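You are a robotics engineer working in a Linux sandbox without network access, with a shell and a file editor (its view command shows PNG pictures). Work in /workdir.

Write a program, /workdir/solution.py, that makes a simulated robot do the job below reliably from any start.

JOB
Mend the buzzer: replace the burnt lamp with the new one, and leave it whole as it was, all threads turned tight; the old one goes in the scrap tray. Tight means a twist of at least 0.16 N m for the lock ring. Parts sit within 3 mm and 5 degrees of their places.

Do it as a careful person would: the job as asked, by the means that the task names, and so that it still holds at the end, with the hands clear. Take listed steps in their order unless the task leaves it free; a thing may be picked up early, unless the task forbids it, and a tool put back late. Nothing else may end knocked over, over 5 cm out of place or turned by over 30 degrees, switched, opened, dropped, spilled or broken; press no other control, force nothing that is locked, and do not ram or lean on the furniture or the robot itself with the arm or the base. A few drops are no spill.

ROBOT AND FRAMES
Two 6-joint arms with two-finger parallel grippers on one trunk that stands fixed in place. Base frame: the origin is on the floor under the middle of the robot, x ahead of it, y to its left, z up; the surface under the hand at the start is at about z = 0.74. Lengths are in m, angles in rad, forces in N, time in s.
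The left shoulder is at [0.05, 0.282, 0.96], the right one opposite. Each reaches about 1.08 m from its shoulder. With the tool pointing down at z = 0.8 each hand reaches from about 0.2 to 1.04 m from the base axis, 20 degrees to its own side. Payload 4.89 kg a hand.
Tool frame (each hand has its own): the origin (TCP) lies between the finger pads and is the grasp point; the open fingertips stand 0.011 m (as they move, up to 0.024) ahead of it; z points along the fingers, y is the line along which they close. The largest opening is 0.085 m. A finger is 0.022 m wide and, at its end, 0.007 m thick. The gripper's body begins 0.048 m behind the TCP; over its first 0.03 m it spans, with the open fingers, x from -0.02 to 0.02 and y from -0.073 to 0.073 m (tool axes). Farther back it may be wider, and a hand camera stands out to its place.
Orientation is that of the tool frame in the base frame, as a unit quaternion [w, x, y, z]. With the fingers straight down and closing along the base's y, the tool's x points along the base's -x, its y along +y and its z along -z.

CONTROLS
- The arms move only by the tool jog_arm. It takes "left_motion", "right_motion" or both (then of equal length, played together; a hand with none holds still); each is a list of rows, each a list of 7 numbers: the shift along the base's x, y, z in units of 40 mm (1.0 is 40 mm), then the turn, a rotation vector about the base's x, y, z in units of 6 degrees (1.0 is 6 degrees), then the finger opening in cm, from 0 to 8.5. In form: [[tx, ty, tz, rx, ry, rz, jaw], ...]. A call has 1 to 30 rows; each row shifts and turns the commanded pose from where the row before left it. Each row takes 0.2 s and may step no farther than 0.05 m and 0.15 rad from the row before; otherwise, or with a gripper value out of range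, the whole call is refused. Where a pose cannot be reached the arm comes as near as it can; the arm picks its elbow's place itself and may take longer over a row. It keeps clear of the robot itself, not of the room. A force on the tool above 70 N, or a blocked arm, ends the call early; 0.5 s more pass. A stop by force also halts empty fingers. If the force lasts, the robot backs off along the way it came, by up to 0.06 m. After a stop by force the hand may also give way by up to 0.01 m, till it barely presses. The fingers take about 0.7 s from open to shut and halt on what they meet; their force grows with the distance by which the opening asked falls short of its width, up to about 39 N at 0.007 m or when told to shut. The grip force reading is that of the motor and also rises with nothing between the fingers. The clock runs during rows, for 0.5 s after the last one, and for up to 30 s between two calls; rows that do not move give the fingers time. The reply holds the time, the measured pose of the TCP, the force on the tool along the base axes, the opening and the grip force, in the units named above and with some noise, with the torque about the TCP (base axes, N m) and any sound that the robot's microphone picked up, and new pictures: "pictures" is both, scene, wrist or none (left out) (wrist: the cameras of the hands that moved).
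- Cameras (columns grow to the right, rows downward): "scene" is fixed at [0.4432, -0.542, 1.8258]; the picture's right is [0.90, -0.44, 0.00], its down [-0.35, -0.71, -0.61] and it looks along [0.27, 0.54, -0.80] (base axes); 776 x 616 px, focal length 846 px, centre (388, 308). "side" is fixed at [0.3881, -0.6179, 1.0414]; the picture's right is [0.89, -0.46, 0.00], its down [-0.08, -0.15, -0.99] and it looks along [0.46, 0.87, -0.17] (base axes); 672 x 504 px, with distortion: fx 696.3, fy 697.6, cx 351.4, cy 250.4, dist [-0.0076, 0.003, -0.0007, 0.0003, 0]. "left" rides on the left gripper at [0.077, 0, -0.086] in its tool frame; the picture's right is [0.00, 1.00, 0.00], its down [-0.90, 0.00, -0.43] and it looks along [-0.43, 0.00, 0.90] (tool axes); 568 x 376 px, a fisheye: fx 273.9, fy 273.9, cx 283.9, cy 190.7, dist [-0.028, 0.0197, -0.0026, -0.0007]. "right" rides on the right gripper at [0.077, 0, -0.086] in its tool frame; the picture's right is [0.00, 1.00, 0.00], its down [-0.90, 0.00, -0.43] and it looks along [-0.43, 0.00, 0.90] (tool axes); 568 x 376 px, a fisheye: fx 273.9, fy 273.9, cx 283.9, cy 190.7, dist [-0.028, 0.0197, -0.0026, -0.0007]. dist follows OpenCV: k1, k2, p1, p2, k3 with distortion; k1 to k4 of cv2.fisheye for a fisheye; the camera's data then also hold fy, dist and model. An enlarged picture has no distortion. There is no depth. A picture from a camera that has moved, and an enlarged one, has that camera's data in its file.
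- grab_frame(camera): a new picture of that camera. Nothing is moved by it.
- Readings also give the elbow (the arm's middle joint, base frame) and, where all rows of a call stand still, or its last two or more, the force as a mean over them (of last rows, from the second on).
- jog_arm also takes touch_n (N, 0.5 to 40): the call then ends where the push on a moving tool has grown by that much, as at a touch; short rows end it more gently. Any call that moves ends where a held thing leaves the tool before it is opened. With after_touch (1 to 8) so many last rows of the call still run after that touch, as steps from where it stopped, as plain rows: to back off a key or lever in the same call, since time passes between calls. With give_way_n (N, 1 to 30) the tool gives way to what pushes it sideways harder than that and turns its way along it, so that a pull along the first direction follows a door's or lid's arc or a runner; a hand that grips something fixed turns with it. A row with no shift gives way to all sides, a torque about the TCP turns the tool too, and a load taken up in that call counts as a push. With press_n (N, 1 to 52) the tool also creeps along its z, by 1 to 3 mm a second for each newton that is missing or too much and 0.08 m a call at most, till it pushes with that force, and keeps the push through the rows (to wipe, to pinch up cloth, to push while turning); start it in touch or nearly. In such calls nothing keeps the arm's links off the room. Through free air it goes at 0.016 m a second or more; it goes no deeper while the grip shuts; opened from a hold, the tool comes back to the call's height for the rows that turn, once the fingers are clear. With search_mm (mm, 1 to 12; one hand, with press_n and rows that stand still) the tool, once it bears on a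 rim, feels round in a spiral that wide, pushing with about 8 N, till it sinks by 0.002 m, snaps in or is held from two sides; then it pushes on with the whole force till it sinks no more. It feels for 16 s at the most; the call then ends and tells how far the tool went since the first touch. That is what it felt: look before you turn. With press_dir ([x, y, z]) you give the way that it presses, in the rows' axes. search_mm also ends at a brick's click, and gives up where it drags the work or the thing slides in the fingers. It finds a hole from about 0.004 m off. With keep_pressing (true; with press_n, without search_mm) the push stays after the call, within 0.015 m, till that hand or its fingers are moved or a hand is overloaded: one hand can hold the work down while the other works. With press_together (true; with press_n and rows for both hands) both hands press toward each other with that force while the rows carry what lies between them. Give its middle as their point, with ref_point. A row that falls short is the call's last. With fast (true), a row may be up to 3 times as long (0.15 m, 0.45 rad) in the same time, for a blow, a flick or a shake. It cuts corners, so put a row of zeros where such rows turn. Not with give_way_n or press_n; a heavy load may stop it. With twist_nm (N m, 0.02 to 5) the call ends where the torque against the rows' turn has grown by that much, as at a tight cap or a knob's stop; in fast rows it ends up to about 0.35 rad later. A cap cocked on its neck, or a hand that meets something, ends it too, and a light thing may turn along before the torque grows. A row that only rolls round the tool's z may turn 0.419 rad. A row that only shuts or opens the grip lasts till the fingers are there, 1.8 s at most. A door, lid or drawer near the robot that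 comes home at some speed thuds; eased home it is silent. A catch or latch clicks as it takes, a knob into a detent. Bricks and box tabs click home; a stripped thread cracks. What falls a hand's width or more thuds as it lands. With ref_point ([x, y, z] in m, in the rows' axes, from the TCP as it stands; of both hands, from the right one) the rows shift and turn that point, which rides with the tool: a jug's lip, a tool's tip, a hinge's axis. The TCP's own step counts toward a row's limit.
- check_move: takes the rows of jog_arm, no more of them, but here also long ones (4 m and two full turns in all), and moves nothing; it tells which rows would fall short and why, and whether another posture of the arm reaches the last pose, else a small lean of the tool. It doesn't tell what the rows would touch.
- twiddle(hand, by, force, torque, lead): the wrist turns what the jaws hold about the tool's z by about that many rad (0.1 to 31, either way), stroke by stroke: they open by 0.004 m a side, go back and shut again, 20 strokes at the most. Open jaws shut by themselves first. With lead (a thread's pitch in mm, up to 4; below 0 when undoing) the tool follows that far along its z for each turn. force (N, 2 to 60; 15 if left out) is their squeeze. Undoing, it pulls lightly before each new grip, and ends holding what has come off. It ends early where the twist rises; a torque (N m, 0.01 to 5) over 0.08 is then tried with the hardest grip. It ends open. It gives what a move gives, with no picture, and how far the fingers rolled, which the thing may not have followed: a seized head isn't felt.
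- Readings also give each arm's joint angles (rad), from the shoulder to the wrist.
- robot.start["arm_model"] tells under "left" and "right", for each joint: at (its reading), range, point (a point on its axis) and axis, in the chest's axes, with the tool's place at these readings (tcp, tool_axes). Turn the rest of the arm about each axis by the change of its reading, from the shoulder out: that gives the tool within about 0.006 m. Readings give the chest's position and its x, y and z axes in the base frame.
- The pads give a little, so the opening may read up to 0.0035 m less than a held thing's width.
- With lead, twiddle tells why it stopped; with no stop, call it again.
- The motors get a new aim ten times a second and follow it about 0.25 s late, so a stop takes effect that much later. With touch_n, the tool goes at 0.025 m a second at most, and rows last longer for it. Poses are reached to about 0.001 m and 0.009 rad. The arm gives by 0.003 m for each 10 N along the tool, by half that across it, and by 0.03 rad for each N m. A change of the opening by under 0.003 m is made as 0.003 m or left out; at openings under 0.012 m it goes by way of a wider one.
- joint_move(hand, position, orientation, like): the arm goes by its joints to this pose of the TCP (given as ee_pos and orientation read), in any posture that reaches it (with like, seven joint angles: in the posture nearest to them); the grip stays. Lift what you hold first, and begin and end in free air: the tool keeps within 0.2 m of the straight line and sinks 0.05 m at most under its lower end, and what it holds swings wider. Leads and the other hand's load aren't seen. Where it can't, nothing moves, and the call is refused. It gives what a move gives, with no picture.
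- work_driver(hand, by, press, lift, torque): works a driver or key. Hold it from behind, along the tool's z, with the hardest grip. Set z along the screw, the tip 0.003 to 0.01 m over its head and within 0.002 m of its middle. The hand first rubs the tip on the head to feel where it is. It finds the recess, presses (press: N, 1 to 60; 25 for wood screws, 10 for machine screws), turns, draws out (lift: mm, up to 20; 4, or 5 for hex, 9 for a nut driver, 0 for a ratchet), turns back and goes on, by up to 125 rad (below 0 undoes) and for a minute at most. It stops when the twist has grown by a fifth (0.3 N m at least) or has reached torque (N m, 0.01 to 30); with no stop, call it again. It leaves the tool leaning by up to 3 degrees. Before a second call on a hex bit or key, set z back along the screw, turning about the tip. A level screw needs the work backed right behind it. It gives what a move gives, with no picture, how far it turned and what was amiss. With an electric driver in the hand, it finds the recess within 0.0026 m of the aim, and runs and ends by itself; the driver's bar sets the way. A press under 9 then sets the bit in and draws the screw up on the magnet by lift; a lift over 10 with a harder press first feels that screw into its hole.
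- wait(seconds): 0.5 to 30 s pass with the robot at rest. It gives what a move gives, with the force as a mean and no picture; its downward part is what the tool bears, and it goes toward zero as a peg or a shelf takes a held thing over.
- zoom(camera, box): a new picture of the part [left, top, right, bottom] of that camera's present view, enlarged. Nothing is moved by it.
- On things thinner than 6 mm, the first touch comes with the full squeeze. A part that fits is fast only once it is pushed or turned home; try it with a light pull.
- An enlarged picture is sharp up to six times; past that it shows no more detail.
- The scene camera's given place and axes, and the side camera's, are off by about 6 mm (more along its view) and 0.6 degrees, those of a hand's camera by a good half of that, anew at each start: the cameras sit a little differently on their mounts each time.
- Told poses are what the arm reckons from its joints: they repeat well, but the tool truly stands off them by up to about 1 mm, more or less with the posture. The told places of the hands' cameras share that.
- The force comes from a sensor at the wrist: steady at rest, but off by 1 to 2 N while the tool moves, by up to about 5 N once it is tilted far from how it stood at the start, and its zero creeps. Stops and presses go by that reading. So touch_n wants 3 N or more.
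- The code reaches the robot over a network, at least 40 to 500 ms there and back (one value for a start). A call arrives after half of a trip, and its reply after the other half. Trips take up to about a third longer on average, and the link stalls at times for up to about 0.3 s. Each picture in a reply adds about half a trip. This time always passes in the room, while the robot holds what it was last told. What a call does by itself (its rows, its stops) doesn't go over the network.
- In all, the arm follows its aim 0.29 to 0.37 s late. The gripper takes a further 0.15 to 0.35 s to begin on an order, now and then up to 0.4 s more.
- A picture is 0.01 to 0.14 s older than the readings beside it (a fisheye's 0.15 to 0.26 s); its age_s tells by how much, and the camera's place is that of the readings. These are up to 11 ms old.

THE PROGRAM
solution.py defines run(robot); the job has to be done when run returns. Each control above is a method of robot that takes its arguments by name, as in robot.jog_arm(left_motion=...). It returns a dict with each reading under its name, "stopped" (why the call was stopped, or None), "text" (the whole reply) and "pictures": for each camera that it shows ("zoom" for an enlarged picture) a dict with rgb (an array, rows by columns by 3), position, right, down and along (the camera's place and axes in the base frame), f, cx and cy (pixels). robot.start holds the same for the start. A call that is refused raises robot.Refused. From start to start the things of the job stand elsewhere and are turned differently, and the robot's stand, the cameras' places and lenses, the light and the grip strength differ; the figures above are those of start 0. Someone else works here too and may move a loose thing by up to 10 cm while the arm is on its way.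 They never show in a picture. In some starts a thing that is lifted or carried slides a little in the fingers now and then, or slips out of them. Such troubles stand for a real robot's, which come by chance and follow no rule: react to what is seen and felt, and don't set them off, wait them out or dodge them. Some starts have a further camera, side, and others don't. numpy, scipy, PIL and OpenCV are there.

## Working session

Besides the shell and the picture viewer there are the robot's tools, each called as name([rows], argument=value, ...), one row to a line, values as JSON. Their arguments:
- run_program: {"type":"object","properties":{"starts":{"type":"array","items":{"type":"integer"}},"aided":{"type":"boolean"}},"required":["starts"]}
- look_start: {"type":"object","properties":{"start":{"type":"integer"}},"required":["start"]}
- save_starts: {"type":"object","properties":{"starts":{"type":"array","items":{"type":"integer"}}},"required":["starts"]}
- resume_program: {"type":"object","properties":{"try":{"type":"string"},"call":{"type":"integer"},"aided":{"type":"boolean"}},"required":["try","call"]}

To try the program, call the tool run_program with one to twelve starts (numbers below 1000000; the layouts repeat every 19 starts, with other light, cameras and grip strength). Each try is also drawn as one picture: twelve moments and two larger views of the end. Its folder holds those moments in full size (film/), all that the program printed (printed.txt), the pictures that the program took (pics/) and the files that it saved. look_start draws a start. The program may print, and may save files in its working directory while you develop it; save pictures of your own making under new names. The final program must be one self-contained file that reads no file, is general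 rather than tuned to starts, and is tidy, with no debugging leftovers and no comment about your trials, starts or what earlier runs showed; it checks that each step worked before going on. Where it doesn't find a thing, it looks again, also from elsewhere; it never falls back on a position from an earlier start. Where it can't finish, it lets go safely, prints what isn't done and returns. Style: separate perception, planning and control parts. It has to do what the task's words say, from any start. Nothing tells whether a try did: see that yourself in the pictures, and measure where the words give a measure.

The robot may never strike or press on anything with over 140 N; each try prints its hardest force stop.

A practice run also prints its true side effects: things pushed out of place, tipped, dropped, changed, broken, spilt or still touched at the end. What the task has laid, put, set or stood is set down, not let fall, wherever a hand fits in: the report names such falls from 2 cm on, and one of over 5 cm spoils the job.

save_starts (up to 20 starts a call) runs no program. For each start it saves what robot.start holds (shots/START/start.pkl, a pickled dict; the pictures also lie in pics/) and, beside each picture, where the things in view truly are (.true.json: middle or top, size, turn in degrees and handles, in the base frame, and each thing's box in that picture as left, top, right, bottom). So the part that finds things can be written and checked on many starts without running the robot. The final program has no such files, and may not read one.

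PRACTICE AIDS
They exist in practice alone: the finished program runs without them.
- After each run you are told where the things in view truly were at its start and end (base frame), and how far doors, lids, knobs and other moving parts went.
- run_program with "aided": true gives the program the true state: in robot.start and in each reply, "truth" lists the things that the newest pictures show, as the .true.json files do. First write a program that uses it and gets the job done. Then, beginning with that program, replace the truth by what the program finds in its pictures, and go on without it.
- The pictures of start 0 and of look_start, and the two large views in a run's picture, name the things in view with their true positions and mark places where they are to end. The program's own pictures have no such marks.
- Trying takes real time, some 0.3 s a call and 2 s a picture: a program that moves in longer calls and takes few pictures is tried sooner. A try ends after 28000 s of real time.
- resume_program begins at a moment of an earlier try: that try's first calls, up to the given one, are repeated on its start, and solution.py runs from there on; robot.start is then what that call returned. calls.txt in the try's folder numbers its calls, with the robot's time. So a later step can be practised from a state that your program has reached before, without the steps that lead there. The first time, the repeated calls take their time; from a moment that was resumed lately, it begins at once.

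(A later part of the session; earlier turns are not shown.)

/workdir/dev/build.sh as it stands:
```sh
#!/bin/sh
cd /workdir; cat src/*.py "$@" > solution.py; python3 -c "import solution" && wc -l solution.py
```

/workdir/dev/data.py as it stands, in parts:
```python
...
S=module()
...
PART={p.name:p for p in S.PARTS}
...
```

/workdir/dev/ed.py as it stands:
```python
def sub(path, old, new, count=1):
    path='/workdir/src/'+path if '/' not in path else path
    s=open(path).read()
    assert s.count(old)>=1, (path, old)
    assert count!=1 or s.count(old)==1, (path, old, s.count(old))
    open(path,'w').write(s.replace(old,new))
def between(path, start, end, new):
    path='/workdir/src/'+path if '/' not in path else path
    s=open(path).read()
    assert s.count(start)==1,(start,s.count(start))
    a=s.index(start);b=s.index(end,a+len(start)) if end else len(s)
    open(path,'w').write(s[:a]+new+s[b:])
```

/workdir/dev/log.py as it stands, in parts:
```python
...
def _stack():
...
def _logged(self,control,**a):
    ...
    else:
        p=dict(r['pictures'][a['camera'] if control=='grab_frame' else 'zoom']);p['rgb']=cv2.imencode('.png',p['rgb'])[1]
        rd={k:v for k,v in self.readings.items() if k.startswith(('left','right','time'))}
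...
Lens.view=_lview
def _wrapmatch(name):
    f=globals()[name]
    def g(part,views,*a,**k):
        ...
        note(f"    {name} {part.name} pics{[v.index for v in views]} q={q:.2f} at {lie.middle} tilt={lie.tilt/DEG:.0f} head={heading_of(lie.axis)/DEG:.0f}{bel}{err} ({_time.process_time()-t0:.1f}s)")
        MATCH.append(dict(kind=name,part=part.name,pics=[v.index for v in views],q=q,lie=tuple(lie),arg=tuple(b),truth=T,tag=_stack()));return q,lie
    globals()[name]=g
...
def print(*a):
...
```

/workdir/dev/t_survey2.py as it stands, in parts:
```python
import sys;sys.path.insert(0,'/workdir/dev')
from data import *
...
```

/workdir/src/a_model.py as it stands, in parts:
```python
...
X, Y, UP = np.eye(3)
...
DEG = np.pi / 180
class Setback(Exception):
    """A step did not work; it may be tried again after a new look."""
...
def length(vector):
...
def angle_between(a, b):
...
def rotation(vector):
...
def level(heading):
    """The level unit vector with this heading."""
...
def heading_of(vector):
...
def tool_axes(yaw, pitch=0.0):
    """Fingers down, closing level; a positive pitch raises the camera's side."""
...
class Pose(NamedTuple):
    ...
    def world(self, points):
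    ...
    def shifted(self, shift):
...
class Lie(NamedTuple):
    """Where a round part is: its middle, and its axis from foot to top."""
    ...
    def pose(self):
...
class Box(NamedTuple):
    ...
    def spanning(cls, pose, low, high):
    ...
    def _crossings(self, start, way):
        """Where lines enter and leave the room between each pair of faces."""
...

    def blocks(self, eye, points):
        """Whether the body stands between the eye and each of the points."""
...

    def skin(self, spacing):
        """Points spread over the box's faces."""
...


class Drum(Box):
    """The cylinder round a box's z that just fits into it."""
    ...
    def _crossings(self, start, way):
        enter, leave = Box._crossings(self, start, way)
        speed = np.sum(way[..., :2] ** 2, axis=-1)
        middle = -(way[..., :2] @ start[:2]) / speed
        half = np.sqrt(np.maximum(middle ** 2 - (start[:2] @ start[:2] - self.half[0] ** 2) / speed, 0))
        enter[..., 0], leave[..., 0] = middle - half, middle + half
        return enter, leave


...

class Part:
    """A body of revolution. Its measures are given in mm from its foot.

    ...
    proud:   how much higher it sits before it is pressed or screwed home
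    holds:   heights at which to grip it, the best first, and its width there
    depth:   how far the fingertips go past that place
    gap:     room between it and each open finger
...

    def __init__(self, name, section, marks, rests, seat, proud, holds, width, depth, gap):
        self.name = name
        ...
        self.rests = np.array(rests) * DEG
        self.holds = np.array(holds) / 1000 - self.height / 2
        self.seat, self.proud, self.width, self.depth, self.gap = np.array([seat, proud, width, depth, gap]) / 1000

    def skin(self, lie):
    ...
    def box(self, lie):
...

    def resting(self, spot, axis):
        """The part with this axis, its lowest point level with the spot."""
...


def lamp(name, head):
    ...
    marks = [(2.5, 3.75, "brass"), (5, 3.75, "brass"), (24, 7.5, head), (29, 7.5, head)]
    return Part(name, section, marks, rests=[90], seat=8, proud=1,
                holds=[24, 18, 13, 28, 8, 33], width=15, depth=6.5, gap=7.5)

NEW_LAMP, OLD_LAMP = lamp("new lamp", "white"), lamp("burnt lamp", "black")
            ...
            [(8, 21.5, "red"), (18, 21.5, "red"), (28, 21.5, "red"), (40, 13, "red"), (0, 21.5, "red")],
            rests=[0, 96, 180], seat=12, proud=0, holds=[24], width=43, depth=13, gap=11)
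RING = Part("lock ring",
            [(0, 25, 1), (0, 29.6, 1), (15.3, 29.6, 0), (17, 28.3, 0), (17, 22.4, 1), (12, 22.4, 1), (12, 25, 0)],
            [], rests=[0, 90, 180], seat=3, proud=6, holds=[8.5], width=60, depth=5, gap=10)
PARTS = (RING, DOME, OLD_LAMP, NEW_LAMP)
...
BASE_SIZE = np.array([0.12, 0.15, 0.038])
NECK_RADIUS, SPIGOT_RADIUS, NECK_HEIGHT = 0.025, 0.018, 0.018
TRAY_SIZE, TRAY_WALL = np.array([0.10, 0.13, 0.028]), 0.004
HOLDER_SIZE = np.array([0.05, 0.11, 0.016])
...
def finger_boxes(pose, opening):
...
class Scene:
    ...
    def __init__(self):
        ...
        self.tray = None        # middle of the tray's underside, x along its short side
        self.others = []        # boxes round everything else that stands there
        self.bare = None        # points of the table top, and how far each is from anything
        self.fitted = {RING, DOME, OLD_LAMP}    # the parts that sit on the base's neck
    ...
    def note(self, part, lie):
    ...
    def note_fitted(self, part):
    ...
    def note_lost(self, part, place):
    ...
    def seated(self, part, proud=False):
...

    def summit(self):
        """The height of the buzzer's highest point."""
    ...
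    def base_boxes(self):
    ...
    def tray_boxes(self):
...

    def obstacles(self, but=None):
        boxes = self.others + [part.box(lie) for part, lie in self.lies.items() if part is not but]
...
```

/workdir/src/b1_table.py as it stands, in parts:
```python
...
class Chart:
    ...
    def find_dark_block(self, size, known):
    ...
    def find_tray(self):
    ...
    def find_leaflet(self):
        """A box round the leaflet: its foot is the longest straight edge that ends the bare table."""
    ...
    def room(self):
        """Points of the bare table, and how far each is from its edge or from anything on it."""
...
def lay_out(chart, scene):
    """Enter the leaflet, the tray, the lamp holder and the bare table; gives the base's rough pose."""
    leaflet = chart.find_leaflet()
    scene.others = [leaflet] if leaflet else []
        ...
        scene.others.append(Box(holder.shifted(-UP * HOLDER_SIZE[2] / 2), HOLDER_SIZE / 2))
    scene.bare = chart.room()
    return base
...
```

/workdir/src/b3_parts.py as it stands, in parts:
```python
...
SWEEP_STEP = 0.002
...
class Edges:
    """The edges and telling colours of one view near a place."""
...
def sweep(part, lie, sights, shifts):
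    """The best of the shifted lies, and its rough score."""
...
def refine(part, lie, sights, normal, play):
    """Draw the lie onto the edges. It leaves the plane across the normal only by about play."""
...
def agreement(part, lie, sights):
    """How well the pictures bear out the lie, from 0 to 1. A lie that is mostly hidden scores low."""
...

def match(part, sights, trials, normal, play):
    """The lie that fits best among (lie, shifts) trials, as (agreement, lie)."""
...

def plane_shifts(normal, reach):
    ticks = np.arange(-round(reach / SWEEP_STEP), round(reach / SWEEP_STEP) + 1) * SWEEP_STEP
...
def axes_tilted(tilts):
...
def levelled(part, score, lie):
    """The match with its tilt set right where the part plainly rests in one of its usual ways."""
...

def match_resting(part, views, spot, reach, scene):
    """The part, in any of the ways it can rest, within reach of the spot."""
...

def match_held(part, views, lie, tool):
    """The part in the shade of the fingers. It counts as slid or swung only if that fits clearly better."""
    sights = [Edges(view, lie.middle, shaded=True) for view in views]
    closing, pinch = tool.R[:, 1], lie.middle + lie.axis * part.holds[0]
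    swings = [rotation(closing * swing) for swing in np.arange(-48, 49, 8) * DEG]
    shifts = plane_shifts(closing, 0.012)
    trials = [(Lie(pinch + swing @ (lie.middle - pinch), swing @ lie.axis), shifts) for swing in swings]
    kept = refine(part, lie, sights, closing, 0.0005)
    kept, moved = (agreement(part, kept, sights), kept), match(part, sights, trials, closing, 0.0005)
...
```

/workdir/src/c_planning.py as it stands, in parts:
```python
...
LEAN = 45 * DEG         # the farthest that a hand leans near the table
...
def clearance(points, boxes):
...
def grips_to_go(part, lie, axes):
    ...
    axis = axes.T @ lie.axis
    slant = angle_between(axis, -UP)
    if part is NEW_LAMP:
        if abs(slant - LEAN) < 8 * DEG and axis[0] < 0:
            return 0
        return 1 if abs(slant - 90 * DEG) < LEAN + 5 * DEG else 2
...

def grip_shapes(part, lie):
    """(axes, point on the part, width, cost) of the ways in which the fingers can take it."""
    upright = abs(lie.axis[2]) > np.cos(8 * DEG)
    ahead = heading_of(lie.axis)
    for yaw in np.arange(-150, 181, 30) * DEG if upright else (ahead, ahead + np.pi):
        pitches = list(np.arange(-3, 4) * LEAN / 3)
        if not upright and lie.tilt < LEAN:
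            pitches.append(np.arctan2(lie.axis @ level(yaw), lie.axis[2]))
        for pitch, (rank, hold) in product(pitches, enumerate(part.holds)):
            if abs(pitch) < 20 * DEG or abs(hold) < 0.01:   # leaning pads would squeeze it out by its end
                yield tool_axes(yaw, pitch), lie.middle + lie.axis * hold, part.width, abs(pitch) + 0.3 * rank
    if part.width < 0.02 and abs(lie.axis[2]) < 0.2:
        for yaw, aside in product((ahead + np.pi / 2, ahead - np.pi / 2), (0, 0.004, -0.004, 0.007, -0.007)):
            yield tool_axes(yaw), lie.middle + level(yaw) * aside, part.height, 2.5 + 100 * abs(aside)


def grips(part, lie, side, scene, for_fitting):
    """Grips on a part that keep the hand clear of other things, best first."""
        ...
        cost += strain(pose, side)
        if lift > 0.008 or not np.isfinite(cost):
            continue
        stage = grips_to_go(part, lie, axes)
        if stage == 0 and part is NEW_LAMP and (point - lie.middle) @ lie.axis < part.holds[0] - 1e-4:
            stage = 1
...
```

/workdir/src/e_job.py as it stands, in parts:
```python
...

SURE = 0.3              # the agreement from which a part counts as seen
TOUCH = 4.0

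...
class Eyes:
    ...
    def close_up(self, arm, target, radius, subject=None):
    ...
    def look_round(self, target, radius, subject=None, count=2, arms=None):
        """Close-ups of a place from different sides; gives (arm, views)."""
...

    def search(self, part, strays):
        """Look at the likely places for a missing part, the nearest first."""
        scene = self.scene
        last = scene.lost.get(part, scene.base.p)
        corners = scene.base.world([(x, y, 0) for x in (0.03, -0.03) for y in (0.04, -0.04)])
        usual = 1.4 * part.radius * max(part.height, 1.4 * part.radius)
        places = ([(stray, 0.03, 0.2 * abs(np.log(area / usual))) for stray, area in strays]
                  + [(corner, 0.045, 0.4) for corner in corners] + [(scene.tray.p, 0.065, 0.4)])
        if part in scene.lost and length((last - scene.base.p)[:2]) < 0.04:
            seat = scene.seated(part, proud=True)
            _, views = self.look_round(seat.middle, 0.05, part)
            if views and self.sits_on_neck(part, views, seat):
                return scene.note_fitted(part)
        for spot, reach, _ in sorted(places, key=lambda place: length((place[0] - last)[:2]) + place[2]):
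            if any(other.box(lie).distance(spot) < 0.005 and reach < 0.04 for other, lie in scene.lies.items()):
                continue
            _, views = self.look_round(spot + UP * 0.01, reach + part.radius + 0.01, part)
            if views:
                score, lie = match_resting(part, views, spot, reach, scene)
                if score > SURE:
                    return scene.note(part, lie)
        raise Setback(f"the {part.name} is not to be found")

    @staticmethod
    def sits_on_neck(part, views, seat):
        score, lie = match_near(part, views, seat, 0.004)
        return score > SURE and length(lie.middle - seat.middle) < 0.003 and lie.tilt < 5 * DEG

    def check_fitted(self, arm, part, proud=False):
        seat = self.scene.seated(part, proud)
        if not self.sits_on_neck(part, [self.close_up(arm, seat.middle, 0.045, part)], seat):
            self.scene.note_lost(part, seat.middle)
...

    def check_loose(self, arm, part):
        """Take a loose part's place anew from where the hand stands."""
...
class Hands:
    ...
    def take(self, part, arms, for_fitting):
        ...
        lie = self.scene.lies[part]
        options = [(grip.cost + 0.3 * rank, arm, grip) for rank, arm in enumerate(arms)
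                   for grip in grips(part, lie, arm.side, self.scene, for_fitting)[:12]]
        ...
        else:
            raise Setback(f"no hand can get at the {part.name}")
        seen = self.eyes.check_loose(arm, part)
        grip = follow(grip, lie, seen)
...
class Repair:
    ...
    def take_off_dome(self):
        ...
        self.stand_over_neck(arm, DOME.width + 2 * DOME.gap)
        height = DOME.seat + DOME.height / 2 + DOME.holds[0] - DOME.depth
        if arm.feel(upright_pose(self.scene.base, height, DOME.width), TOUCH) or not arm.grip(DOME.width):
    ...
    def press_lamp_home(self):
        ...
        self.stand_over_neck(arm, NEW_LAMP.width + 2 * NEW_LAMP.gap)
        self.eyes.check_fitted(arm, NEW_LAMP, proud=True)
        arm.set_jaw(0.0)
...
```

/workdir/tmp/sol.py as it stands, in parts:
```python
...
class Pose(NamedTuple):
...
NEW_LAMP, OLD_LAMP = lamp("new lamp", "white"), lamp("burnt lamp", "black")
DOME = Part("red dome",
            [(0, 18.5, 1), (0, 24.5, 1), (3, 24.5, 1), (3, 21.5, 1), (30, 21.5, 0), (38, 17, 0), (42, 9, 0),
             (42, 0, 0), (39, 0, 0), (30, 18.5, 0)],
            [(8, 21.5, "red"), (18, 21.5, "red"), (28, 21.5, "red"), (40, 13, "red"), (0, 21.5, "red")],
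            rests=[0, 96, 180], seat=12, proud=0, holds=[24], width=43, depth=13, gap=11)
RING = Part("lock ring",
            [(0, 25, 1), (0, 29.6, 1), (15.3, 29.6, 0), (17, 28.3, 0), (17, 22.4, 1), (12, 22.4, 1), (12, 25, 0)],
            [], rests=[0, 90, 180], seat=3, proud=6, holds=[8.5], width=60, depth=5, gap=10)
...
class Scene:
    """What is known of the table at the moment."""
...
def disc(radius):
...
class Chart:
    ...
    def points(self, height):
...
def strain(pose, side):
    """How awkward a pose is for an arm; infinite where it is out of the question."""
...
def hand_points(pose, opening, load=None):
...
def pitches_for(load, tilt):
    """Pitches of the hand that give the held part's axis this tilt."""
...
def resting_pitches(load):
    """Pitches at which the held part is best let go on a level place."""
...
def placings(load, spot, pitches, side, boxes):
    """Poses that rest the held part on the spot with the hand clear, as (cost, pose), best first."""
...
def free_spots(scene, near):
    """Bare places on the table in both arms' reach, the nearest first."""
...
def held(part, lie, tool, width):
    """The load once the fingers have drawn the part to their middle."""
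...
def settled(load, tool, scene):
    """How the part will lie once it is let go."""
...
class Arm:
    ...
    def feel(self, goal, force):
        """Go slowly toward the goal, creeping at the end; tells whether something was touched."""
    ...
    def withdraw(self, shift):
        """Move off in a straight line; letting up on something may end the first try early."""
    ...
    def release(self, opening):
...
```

```bash
cd /workdir && mkdir -p bak && cp -r src bak/src_027 && cat > tmp/e.py <<'E'
import sys;sys.path.insert(0,'/workdir/dev')
from ed import *
between('a_model.py','    def blocks(self, eye, points):','    def skin(self, spacing):','''    def entry(self, starts, ends):
        """The share of each way at which it first meets the body; infinite where it never does."""
        start = self.pose.local(starts)
        way = self.pose.local(ends) - start
        enter, leave = self._crossings(start, np.where(np.abs(way) < 1e-9, 1e-9, way))
        enter, leave = enter.max(axis=-1), leave.min(axis=-1)
        return np.where((enter < leave) & (leave > 0), enter, np.inf)

    def blocks(self, eye, points):
        """Whether the body stands between the eye and each of the points."""
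        return self.entry(eye, points) < 0.995

''')
sub('a_model.py','''        speed = np.sum(way[..., :2] ** 2, axis=-1)
        middle = -(way[..., :2] @ start[:2]) / speed
        half = np.sqrt(np.maximum(middle ** 2 - (start[:2] @ start[:2] - self.half[0] ** 2) / speed, 0))
''','''        start, way = start[..., :2], way[..., :2]
        speed = np.sum(way ** 2, axis=-1)
        middle = -np.sum(way * start, axis=-1) / speed
        half = np.sqrt(np.maximum(middle ** 2 - (np.sum(start ** 2, axis=-1) - self.half[0] ** 2) / speed, 0))
''')
sub('a_model.py','''    def resting(self, spot, axis):''','''    def steps(self, lie):
        """Drums that follow its outline more closely than its box does."""
        return [Drum.spanning(lie.pose, (-r, -r, -self.height / 2), (r, r, h)) for h, r in self.section if r > 0]

    def resting(self, spot, axis):''')
between('a_model.py','    def obstacles(self, but=None):',None,'''    def fixtures(self):
        """Boxes round everything on the table but the parts."""
        return self.others + (self.base_boxes() if self.base else []) + (self.tray_boxes() if self.tray else [])

    def placed(self):
        """{part: lie} of the loose and the fitted parts."""
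        return {**self.lies, **{part: self.seated(part) for part in PARTS if self.base and part in self.fitted}}

    def obstacles(self, but=None):
        return self.fixtures() + [part.box(lie) for part, lie in self.placed().items() if part is not but]

    def in_tray(self, point):
        local = self.tray.local(point)
        return bool(np.all(np.abs(local[:2]) < TRAY_SIZE[:2] / 2 - TRAY_WALL) and local[2] < TRAY_SIZE[2])

    def floor_under(self, points, with_parts=False):
        """The height at which something let down over each point would come to rest."""
        boxes = self.fixtures() + [drum for part, lie in self.placed().items() if with_parts for drum in part.steps(lie)]
        feet = np.asarray(points) * [1, 1, 0] + UP * self.table
        return self.table + 1 - np.min([box.entry(feet + UP, feet) for box in boxes], axis=0, initial=1)
''')
between('b3_parts.py','def match(part, sights, trials, normal, play):','def plane_shifts','''def fit(part, lie, sights, normal, play):
    """The lie drawn onto the edges, as (agreement, lie)."""
    lie = refine(part, lie, sights, normal, play)
    return agreement(part, lie, sights), lie


def match(part, sights, trials, normal, play, count=5):
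    """The best fit among (lie, shifts) trials."""
    rough = sorted((sweep(part, lie, sights, shifts) for lie, shifts in trials), key=lambda found: -found[0])
    return max((fit(part, lie, sights, normal, play) for _, lie in rough[:count]), key=lambda found: found[0])


def likelier(usual, unusual):
    """The usual fit, unless the other is clearly better."""
    return unusual if unusual[0] > usual[0] + 0.08 else usual


''')
between('b3_parts.py','def match_resting(','def match_held','''def lowered(part, axes, spot, reach, scene):
    """For each axis, the trial of the part let down onto whatever is there round the spot."""
    cell = SWEEP_STEP / 2
    half = int((reach + part.radius + part.height) / cell)
    grid = spot + cell * np.moveaxis(np.mgrid[-half:half + 1, -half:half + 1, :1], 0, -1)[:, :, 0]
    floor = cv2.erode(scene.floor_under(grid, with_parts=True), disc(2))
    shifts = plane_shifts(UP, reach)
    for axis in axes:
        skin = part.skin(Lie(np.zeros(3), axis))
        cells = np.round((skin[:, :2] + shifts[:, None, :2]) / cell).astype(int) + half
        heights = np.max(floor[cells[..., 0], cells[..., 1]] - skin[:, 2], axis=1)
        middle = np.array([*spot[:2], np.median(heights)])
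        yield Lie(middle, axis), shifts + np.outer(heights - middle[2], UP)


def match_loose(part, views, spot, reach, scene):
    """The part within reach of the spot, resting in one of its usual ways or leaning on something."""
    sights = [Edges(view, spot) for view in views]
    resting = match(part, sights, lowered(part, axes_tilted(part.rests), spot, reach, scene), UP, 0.002)
    if resting[0] < 0.55:
        axes = axes_tilted(np.arange(0, 181, 15) * DEG)
        resting = likelier(resting, match(part, sights, lowered(part, axes, spot, reach, scene), UP, 0.01, count=10))
    return levelled(part, *resting)


def match_near(part, views, lie, reach):
    """The part where it is believed to be, give or take a small slide and turn."""
    sights = [Edges(view, lie.middle) for view in views]
    turns = np.array([0, -12, 12, -24, 24] if np.sin(lie.tilt) > 0.3 else [0]) * DEG
    trials = [(Lie(lie.middle, rotation(UP * turn) @ lie.axis), plane_shifts(UP, reach)) for turn in turns]
    fits = fit(part, lie, sights, UP, 0.0005), match(part, sights, trials, UP, 0.0005)
    return levelled(part, *max(fits, key=lambda found: found[0]))


''')
between('b3_parts.py','    kept = refine(part, lie, sights, closing, 0.0005)',None,'''    return likelier(fit(part, lie, sights, closing, 0.0005), match(part, sights, trials, closing, 0.0005))
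''')
sub('b3_parts.py','''"""The part in the shade of the fingers. It counts as slid or swung only if that fits clearly better."""''','''"""The part in the shade of the fingers, where it may have slid or swung."""''')
E
python3 tmp/e.py; grep -n "on_base\|floor_under\|match_resting" src/*.py
```

```text
src/a_model.py:346:    def floor_under(self, points, with_parts=False):
src/b3_parts.py:230:    floor = cv2.erode(scene.floor_under(grid, with_parts=True), disc(2))
src/c_planning.py:153:    floor = min(scene.floor_under(lie.middle), part.skin(lie)[:, 2].min() + 0.002)
src/c_planning.py:291:    return load.part.resting([*lie.middle[:2], scene.floor_under(lie.middle)], axis)
src/e_job.py:180:                score, lie = match_resting(part, views, spot, reach, scene)
```

```bash
cd /workdir && cat > tmp/e.py <<'E'
import sys;sys.path.insert(0,'/workdir/dev')
from ed import *
sub('a_model.py','''class Part:
''','''class Hold(NamedTuple):
    height: float       # from the part's middle
    width: float
    lean: float


class Part:
''')
sub('a_model.py','''    holds:   heights at which to grip it, the best first, and its width there
''','''    holds:   (height, width, most lean of the hand in degrees) of places to grip it, the best first
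''')
sub('a_model.py','holds, width, depth, gap):','holds, depth, gap):')
sub('a_model.py','''        self.holds = np.array(holds) / 1000 - self.height / 2
        self.seat, self.proud, self.width, self.depth, self.gap = np.array([seat, proud, width, depth, gap]) / 1000
''','''        self.holds = [Hold(h / 1000 - self.height / 2, width / 1000, lean * DEG) for h, width, lean in holds]
        self.width = self.holds[0].width
        self.seat, self.proud, self.depth, self.gap = np.array([seat, proud, depth, gap]) / 1000
''')
sub('a_model.py','''    return Part(name, section, marks, rests=[90], seat=8, proud=1,
                holds=[24, 18, 13, 28, 8, 33], width=15, depth=6.5, gap=7.5)''','''    holds = [(24, 15, 45), (18, 15, 45), (13, 15, 45), (28, 15, 45), (8, 15, 15), (33, 15, 15)]
    return Part(name, section, marks, rests=[90], seat=8, proud=1, holds=holds, depth=6.5, gap=7.5)''')
sub('a_model.py','holds=[24], width=43,','holds=[(24, 43, 45), (1.5, 49, 45)],')
sub('a_model.py','holds=[8.5], width=60,','holds=[(8.5, 60, 45)],')
sub('b3_parts.py','lie.axis * part.holds[0]\n','lie.axis * part.holds[0].height\n')
sub('e_job.py','DOME.holds[0] -','DOME.holds[0].height -')
between('c_planning.py','def grip_shapes(','def grips(','''def grip_shapes(part, lie):
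    """(axes, point on the part, width, cost) of the ways in which the fingers can take it."""
    upright = abs(lie.axis[2]) > np.cos(8 * DEG)
    ahead = heading_of(lie.axis)
    pitches = list(np.arange(-3, 4) * LEAN / 3)
    for yaw in np.arange(-150, 181, 30) * DEG if upright else (ahead, ahead + np.pi):
        along = [] if upright else [np.arctan2(lie.axis @ level(yaw), lie.axis[2])]
        for pitch, (rank, hold) in product(pitches + along, enumerate(part.holds)):
            if abs(pitch) < hold.lean + DEG:
                yield tool_axes(yaw, pitch), lie.middle + lie.axis * hold.height, hold.width, abs(pitch) + 0.3 * rank
    if abs(lie.axis[2]) < 0.2:      # end to end, where its sides are blocked
        for yaw, pitch, aside in product((ahead + np.pi / 2, ahead - np.pi / 2), pitches[1::2], (0, 4, -4, 7, -7)):
            point = lie.middle + level(yaw) * aside / 1000
            yield tool_axes(yaw, pitch), point, part.height, 2.5 + abs(pitch) + abs(aside) / 10


''')
sub('c_planning.py','''        if lift > 0.008 or not np.isfinite(cost):
            continue''','''        if lift > 0.008 or np.isinf(cost) or clearance(part.skin(lie), finger_boxes(pose, width)) < -0.0015:
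            continue''')
sub('c_planning.py','part.holds[0] - 1e-4','part.holds[0].height - 1e-4')
sub('c_planning.py','''    slant = angle_between(axis, -UP)
    if part is NEW_LAMP:''','''    slant = angle_between(axis, -UP)
    if abs(axis[1]) > 0.7:
        return 1 if part is NEW_LAMP else 2
    if part is NEW_LAMP:''')
sub('c_planning.py','''    if abs(axis[1]) > 0.7:
        return 1 if part is NEW_LAMP else 2
''','')
between('e_job.py','    def search(self, part, strays):','    def check_loose(','''    def search(self, part, strays):
        """Look at the likely places for a missing part, the nearest first, until it is plainly seen."""
        scene = self.scene
        last = scene.lost.get(part, scene.base.p)
        corners = scene.base.world([(x, y, 0) for x in (0.04, -0.04) for y in (0.05, -0.05)])
        usual = 1.4 * part.radius * max(part.height, 1.4 * part.radius)
        places = ([(stray, 0.03, 0.2 * abs(np.log(area / usual))) for stray, area in strays]
                  + [(spot, 0.05, 0.4) for spot in (scene.base.p + UP * NECK_HEIGHT, *corners)]
                  + [(scene.tray.p, 0.07, 0.4), *((box.pose.p, 0.06, 0.4) for box in scene.holders)])
        score, lie = 0, None
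        for spot, reach, _ in sorted(places, key=lambda place: length((place[0] - last)[:2]) + place[2]):
            _, views = self.look_round(spot + UP * 0.01, reach + part.radius + 0.01, part)
            if views:
                score, lie = max((score, lie), match_loose(part, views, spot, reach, scene), key=lambda found: found[0])
            if score > PLAIN:
                break
        if score < SURE:
            raise Setback(f"the {part.name} is not to be found")
        if scene.on_seat(part, lie):
            scene.note_fitted(part)
        else:
            scene.note(part, lie)

    def check_fitted(self, arm, part):
        seat = self.scene.seated(part, proud=True)
        score, lie = match_near(part, [self.close_up(arm, seat.middle, 0.045, part)], seat, 0.004)
        if score < SURE or not self.scene.on_seat(part, lie):
            self.scene.note_lost(part, seat.middle)
            raise Setback(f"the {part.name} is not on its seat")

''')
sub('e_job.py','check_fitted(arm, NEW_LAMP, proud=True)','check_fitted(arm, NEW_LAMP)')
sub('e_job.py','''SURE = 0.3              # the agreement from which a part counts as seen
''','''SURE, PLAIN = 0.3, 0.42     # the agreements from which a part counts as seen, and as seen beyond doubt
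''')
sub('a_model.py','''    def summit(self):''','''    def on_seat(self, part, lie):
        off = lie.middle - self.seated(part).middle
        return length(off[:2]) < 0.003 and -0.003 < off[2] < part.proud + 0.003 and lie.tilt < 5 * DEG

    def summit(self):''')
sub('a_model.py','''        self.others = []        # boxes round everything else that stands there
''','''        self.holder = None      # a box round the lamp holder
        self.leaflet = None     # a box round the leaflet
''')
sub('a_model.py','''        return self.others + (self.base_boxes() if self.base else []) + (self.tray_boxes() if self.tray else [])''','''        return ([box for box in (self.holder, self.leaflet) if box]
                + (self.base_boxes() if self.base else []) + (self.tray_boxes() if self.tray else []))''')
sub('e_job.py','''                  + [(scene.tray.p, 0.07, 0.4), *((box.pose.p, 0.06, 0.4) for box in scene.holders)])''','''                  + [(pose.p, 0.07, 0.4) for pose in (scene.tray, scene.holder and scene.holder.pose) if pose])''')
between('b1_table.py','    leaflet = chart.find_leaflet()','    scene.bare = chart.room()','''    scene.leaflet = chart.find_leaflet() or scene.leaflet
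    known = [scene.leaflet] if scene.leaflet else []
    base = chart.find_dark_block(BASE_SIZE, known) or scene.base
    scene.tray = chart.find_tray() or scene.tray
    holder = chart.find_dark_block(HOLDER_SIZE, known + ([Box(base, BASE_SIZE / 2)] if base else []))
    if holder:
        scene.holder = Box(holder.shifted(-UP * HOLDER_SIZE[2] / 2), HOLDER_SIZE / 2)
''')
sub('e_job.py','''        else:
            raise Setback(f"no hand can get at the {part.name}")''','''        else:
            self.scene.note_lost(part, lie.middle)
            raise Setback(f"no hand can get at the {part.name}")''')
sub('e_job.py','grip.cost + 0.3 * rank, arm','grip.cost + rank, arm')
E
python3 tmp/e.py; grep -n "others" src/*.py dev/*.py | head; dev/build.sh dev/log.py; python3 dev/rematch.py '027_start15' match_near
```

```text
dev/collect.py:14:        sc.others=[Box.spanning(Pose(foot,rotation(UP*ly)@rotation(Y*20*DEG)),(0,-0.21,0),(0.2,0.21,0.29))]
dev/t_chart.py:19:    L=sc.others[0]
dev/t_chart.py:20:    print(d[-4:],'base',err(sc.base,'buzzer base'),'tray',err(sc.tray,'scrap tray'),'holder',err(sc.others[-1].pose,'lamp holder'),'leaf',(L.pose.local(foot)+L.half*[1,0,1])*1000,round(L.half[1],3),round(np.degrees(S.heading_of(L.pose.R[:,1])-np.pi/2-ly)),round(time.time()-t0,1))
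dev/t_survey.py:11:c=S.Chart(vs,0.74);sc=S.Scene();print(S.lay_out(c,sc).p,[(b.pose.p,b.half) for b in sc.others])
dev/t_survey.py:12:ims=[np.where(s[...,None],c.colours(v,0.0),0) for v,s in zip(vs,c.shown)]+[np.dstack([c.dark(0.016)*255,c.covered(sc.others,0)*120,c.dark(0.016)*255]),c.bare*255]
dev/t_survey2.py:19:        print(d[-11:],j//4,'base',er(b,'red dome'),'tray',er(sc.tray,'scrap tray'),'others',len(sc.others),er(sc.others[-1].pose,'lamp holder'),[(*p[:2].round(2).tolist(),int(a*1e6)) for p,a in st],T['new lamp']['centre'][:2])
2128 solution.py
ns/027_start15 [24] lock ring old 0.53 new 0.53 vsbel [ 0.4  0.4 -0.6] 0.0 err [-0.1  0.2 -0.4] tilt 0/0
ns/027_start15 [26] red dome old 0.60 new 0.60 vsbel [-0.1  0.4 -0.2] 0.0 err [-0.   0.1 -0.5] tilt 0/0
ns/027_start15 [28] burnt lamp old 0.56 new 0.56 vsbel [-0.6  0.2 -0.3] 1.6 err [-0.4  0.2 -0.5] tilt 2/0
ns/027_start15 [30] burnt lamp old 0.70 new 0.70 vsbel [2.8 2.7 0.1] 0.1 err [ 0.   0.2 -0.7] tilt 90/90
ns/027_start15 [31] new lamp old 0.70 new 0.70 vsbel [-0.2 -0.   0.4] 0.2 err [-0.4  0.3  0.8] tilt 90/90
ns/027_start15 [34] new lamp old 0.60 new 0.60 vsbel [ 0.5 -0.2  0. ] 0.4 err [ 0.6  0.3 -1.1] tilt 0/0
ns/027_start15 [35] red dome old 0.58 new 0.58 vsbel [-0.1  0.  -0.1] 0.0 err [-0.1  0.2 -0.6] tilt 0/0
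ns/027_start15 [38] red dome old 0.39 new 0.68 vsbel [-0.7 -0.   0. ] 0.0 err [-0.7  0.6 -0.3] tilt 0/0
ns/027_start15 [44, 45] red dome old 0.76 new 0.76 vsbel [-0.8 -0.2 -0.5] 0.0 err [-0.4  0.1 -0.8] tilt 0/0
ns/027_start15 [46] lock ring old 0.54 new 0.54 vsbel [ 0.2 -0.1 -0.1] 0.0 err [ 0.2  0.1 -0.5] tilt 0/0
ns/027_start15 [54] lock ring old 0.54 new 0.54 vsbel [ 0.7 -0.3  0.1] 0.0 err [ 0.8 -0.  -1. ] tilt 0/0
ns/027_start15 [59] red dome old 0.57 new 0.57 vsbel [-0.1  0.7  0. ] 0.0 err [-0.2  0.9 -0.3] tilt 0/0
ns/027_start15 [62] burnt lamp old 0.74 new 0.74 vsbel [ 0.3  0.1 -0.2] 0.1 err [ 0.3  0.3 -0.9] tilt 90/90
```

```bash
cd /workdir && python3 - <<'E'
import sys;sys.path.insert(0,'dev')
from ed import *
sub('/workdir/dev/log.py',"truth=T,tag=_stack()));return q,lie","truth=T,tag=_stack(),more=(a[1],_snap(a[2])) if name=='match_loose' else None));return q,lie")
sub('/workdir/dev/log.py',"def _wrapmatch(name):","""def _snap(s):
    bx=lambda b:b and (tuple(b.pose),b.half)
    return dict(table=s.table,base=tuple(s.base),tray=tuple(s.tray),holder=bx(s.holder),leaflet=bx(s.leaflet),bare=s.bare,fitted=[p.name for p in s.fitted],lies={p.name:tuple(l) for p,l in s.lies.items()})
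def _wrapmatch(name):""")
sub('/workdir/dev/log.py',"cv2.imencode('.png',p['rgb'])[1]","cv2.imencode('.png',p['rgb'])[1]")
open('dev/data.py','a').write('''def unsnap(d):
    s=S.Scene();bx=lambda b:b and S.Box(S.Pose(*b[0]),b[1])
    s.table,s.base,s.tray,s.holder,s.leaflet,s.bare=d['table'],S.Pose(*d['base']),S.Pose(*d['tray']),bx(d['holder']),bx(d['leaflet']),d['bare']
    s.fitted={PART[n] for n in d['fitted']};s.lies={PART[n]:S.Lie(*l) for n,l in d['lies'].items()};return s
''')
E
cat > dev/awk.py <<'E'


# ---- practice only: set parts down in awkward places, then let the job find and use them ----
def _take(r,part,want=lambda g:True,arms=None):
    global grips
    g0=grips;grips=lambda *a:[g for g in g0(*a) if want(g)]
    try: return r.hands.take(part,arms or r.place.nearest_first(r.scene.lies[part].middle),False)[0]
    finally: grips=g0
def _set(r,arm,poses):
    for pose in poses:
        if r.place.try_travel(arm,pose.shifted(UP*0.07),then=[pose]):break
    else: raise Setback('AWK no place')
    arm.feel(pose.shifted(-UP*0.003),4);part=arm.load.part;lie=settled(arm.load,arm.pose,r.scene)
    arm.release(arm.load.released);r.scene.note(part,lie);arm.withdraw(UP*0.07)
def _quarter(r,part,target):
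    lie=r.scene.lies[part];ok=lambda load:[p for p in pitches_for(load,target*DEG) if abs(p)<53*DEG]
    arm=_take(r,part,lambda g:ok(held(part,lie,g.pose,g.width)) and g.width>0.03 and abs(g.pose.R[:,1]@lie.axis)<.5)
    _set(r,arm,(pose for spot in free_spots(r.scene,arm.pose.p) for _,pose in placings(arm.load,spot,ok(arm.load),arm.side,r.scene.obstacles())[:2]))
def _spot(r,part,where):
    s=r.scene;R=part.radius
    if where=='corner':return s.base.world([-0.038,-0.052,0])
    if where=='farcorner':return s.base.world([0.038,0.052,0])
    if where=='byneck':return s.base.world([-0.026-R,0,0])
    if where=='wall':return s.base.world([-0.0615-R,0.01,-0.038])
    if where=='backwall':return s.base.world([0.0615+R,0.01,-0.038])
    if where=='tray':return s.tray.world([0,-0.03,0.004])
    if where=='rim':return s.tray.world([0,-0.07,0.028])
    if where=='holder':return s.holder.pose.world([0,0,0.008])
    if where=='holderedge':return s.holder.pose.world([-0.035,0,0.008])
    if where=='leaflet':return np.array([*s.leaflet.pose.world([-s.leaflet.half[0]-R,0,-s.leaflet.half[2]])[:2],s.table])
    if where=='right':return np.array([0.62,-0.36,s.table])
    if where=='askew':return np.array([*s.base.world([0.003,0.008,0])[:2],s.summit()-(0.022 if part is DOME else 0.004)])
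    if where=='neck':return np.array([*s.base.p[:2],s.base.p[2]+0.015])
def _put(r,part,where,arm=None):
    spot=_spot(r,part,where)
    arm=arm or _take(r,part,lambda g:g.pose.R[2,2]<-0.99,r.place.nearest_first(spot))
    load=arm.load;opts=[]
    for yaw in np.arange(-150,181,30)*DEG:
        ax=tool_axes(yaw,0 if part.width>.02 else resting_pitches(load)[0]);pose=Pose(spot-ax@load.lie.middle,ax)
        pose=pose.shifted(UP*(spot[2]-hand_points(pose,load.width,load)[:,2].min()))
        P=hand_points(pose,load.released,load);room=clearance(P[P[:,2]>spot[2]+0.006],r.scene.obstacles())
        opts.append((strain(pose,arm.side)+300*max(0,0.003-room),pose))
    _set(r,arm,[p for _,p in sorted(opts,key=lambda o:o[0])])
def _mischief(r,part,plan):
    print('AWK',part.name,plan)
    for what in plan:
        if isinstance(what,int):
            _quarter(r,part,what)
        else:_put(r,part,what)
        r.scene.note_lost(part,r.scene.lies[part].middle)
        T=TRUTH.get(part.name,{});print('AWK ->',T.get('centre'),T.get('tilt'))
        r.eyes.take_stock()
_PLAN={}
def _hook(name,part):
    f=getattr(Repair,name)
    def g(self):
        if not _PLAN:
            st=self.place.link.robot.start;key=np.r_[st['left_ee_pos'],st['right_ee_pos']]
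            _PLAN.update(min(AWK,key=lambda a:length(key-a[0]))[1],on=1)
        plan=_PLAN.pop(part.name.split()[-1] if part is not OLD_LAMP else 'old',None)
        return _mischief(self,part,plan) if plan else f(self)
    setattr(Repair,name,g)
_hook('insert_lamp',NEW_LAMP);_hook('put_on_dome',DOME);_hook('put_on_ring',RING);_hook('press_lamp_home',OLD_LAMP)
MOST_SETBACKS=7
E
cat > dev/mkawk.py <<'E'
import pickle,sys
# mkawk.py "{1000:dict(...),...}"
P=eval(sys.argv[1]);out=[]
for n,p in P.items():
    s=pickle.load(open(f'/workdir/shots/{n}/start.pkl','rb'));out.append(([*s['left_ee_pos'],*s['right_ee_pos']],p))
open('/workdir/tmp/awkplan.py','w').write(f'AWK={out!r}\n');print(list(P))
E
python3 dev/mkawk.py "{1000:dict(lamp=['corner'],dome=[96],ring=[90]),1001:dict(lamp=['holder'],ring=[90,180]),1002:dict(lamp=['tray'],dome=[96,180]),1003:dict(old=['farcorner'],dome=['corner'],ring=['askew']),1004:dict(lamp=['leaflet'],dome=['askew'],ring=['holderedge']),1005:dict(old=['corner','right'],ring=['corner']),1006:dict(dome=['tray'],ring=['rim']),1007:dict(ring=[90,180,'neck']),1008:dict(dome=[96,'corner'],ring=['wall']),1009:dict(dome=['backwall'],ring=['tray']),1010:dict(dome=[96,'wall'],ring=['leaflet']),1011:dict(dome=['holderedge'],ring=['backwall'],lamp=['farcorner'])}"; dev/build.sh dev/log.py tmp/awkplan.py dev/awk.py
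```

```text
[1000, 1001, 1002, 1003, 1004, 1005, 1006, 1007, 1008, 1009, 1010, 1011]
2196 solution.py
```

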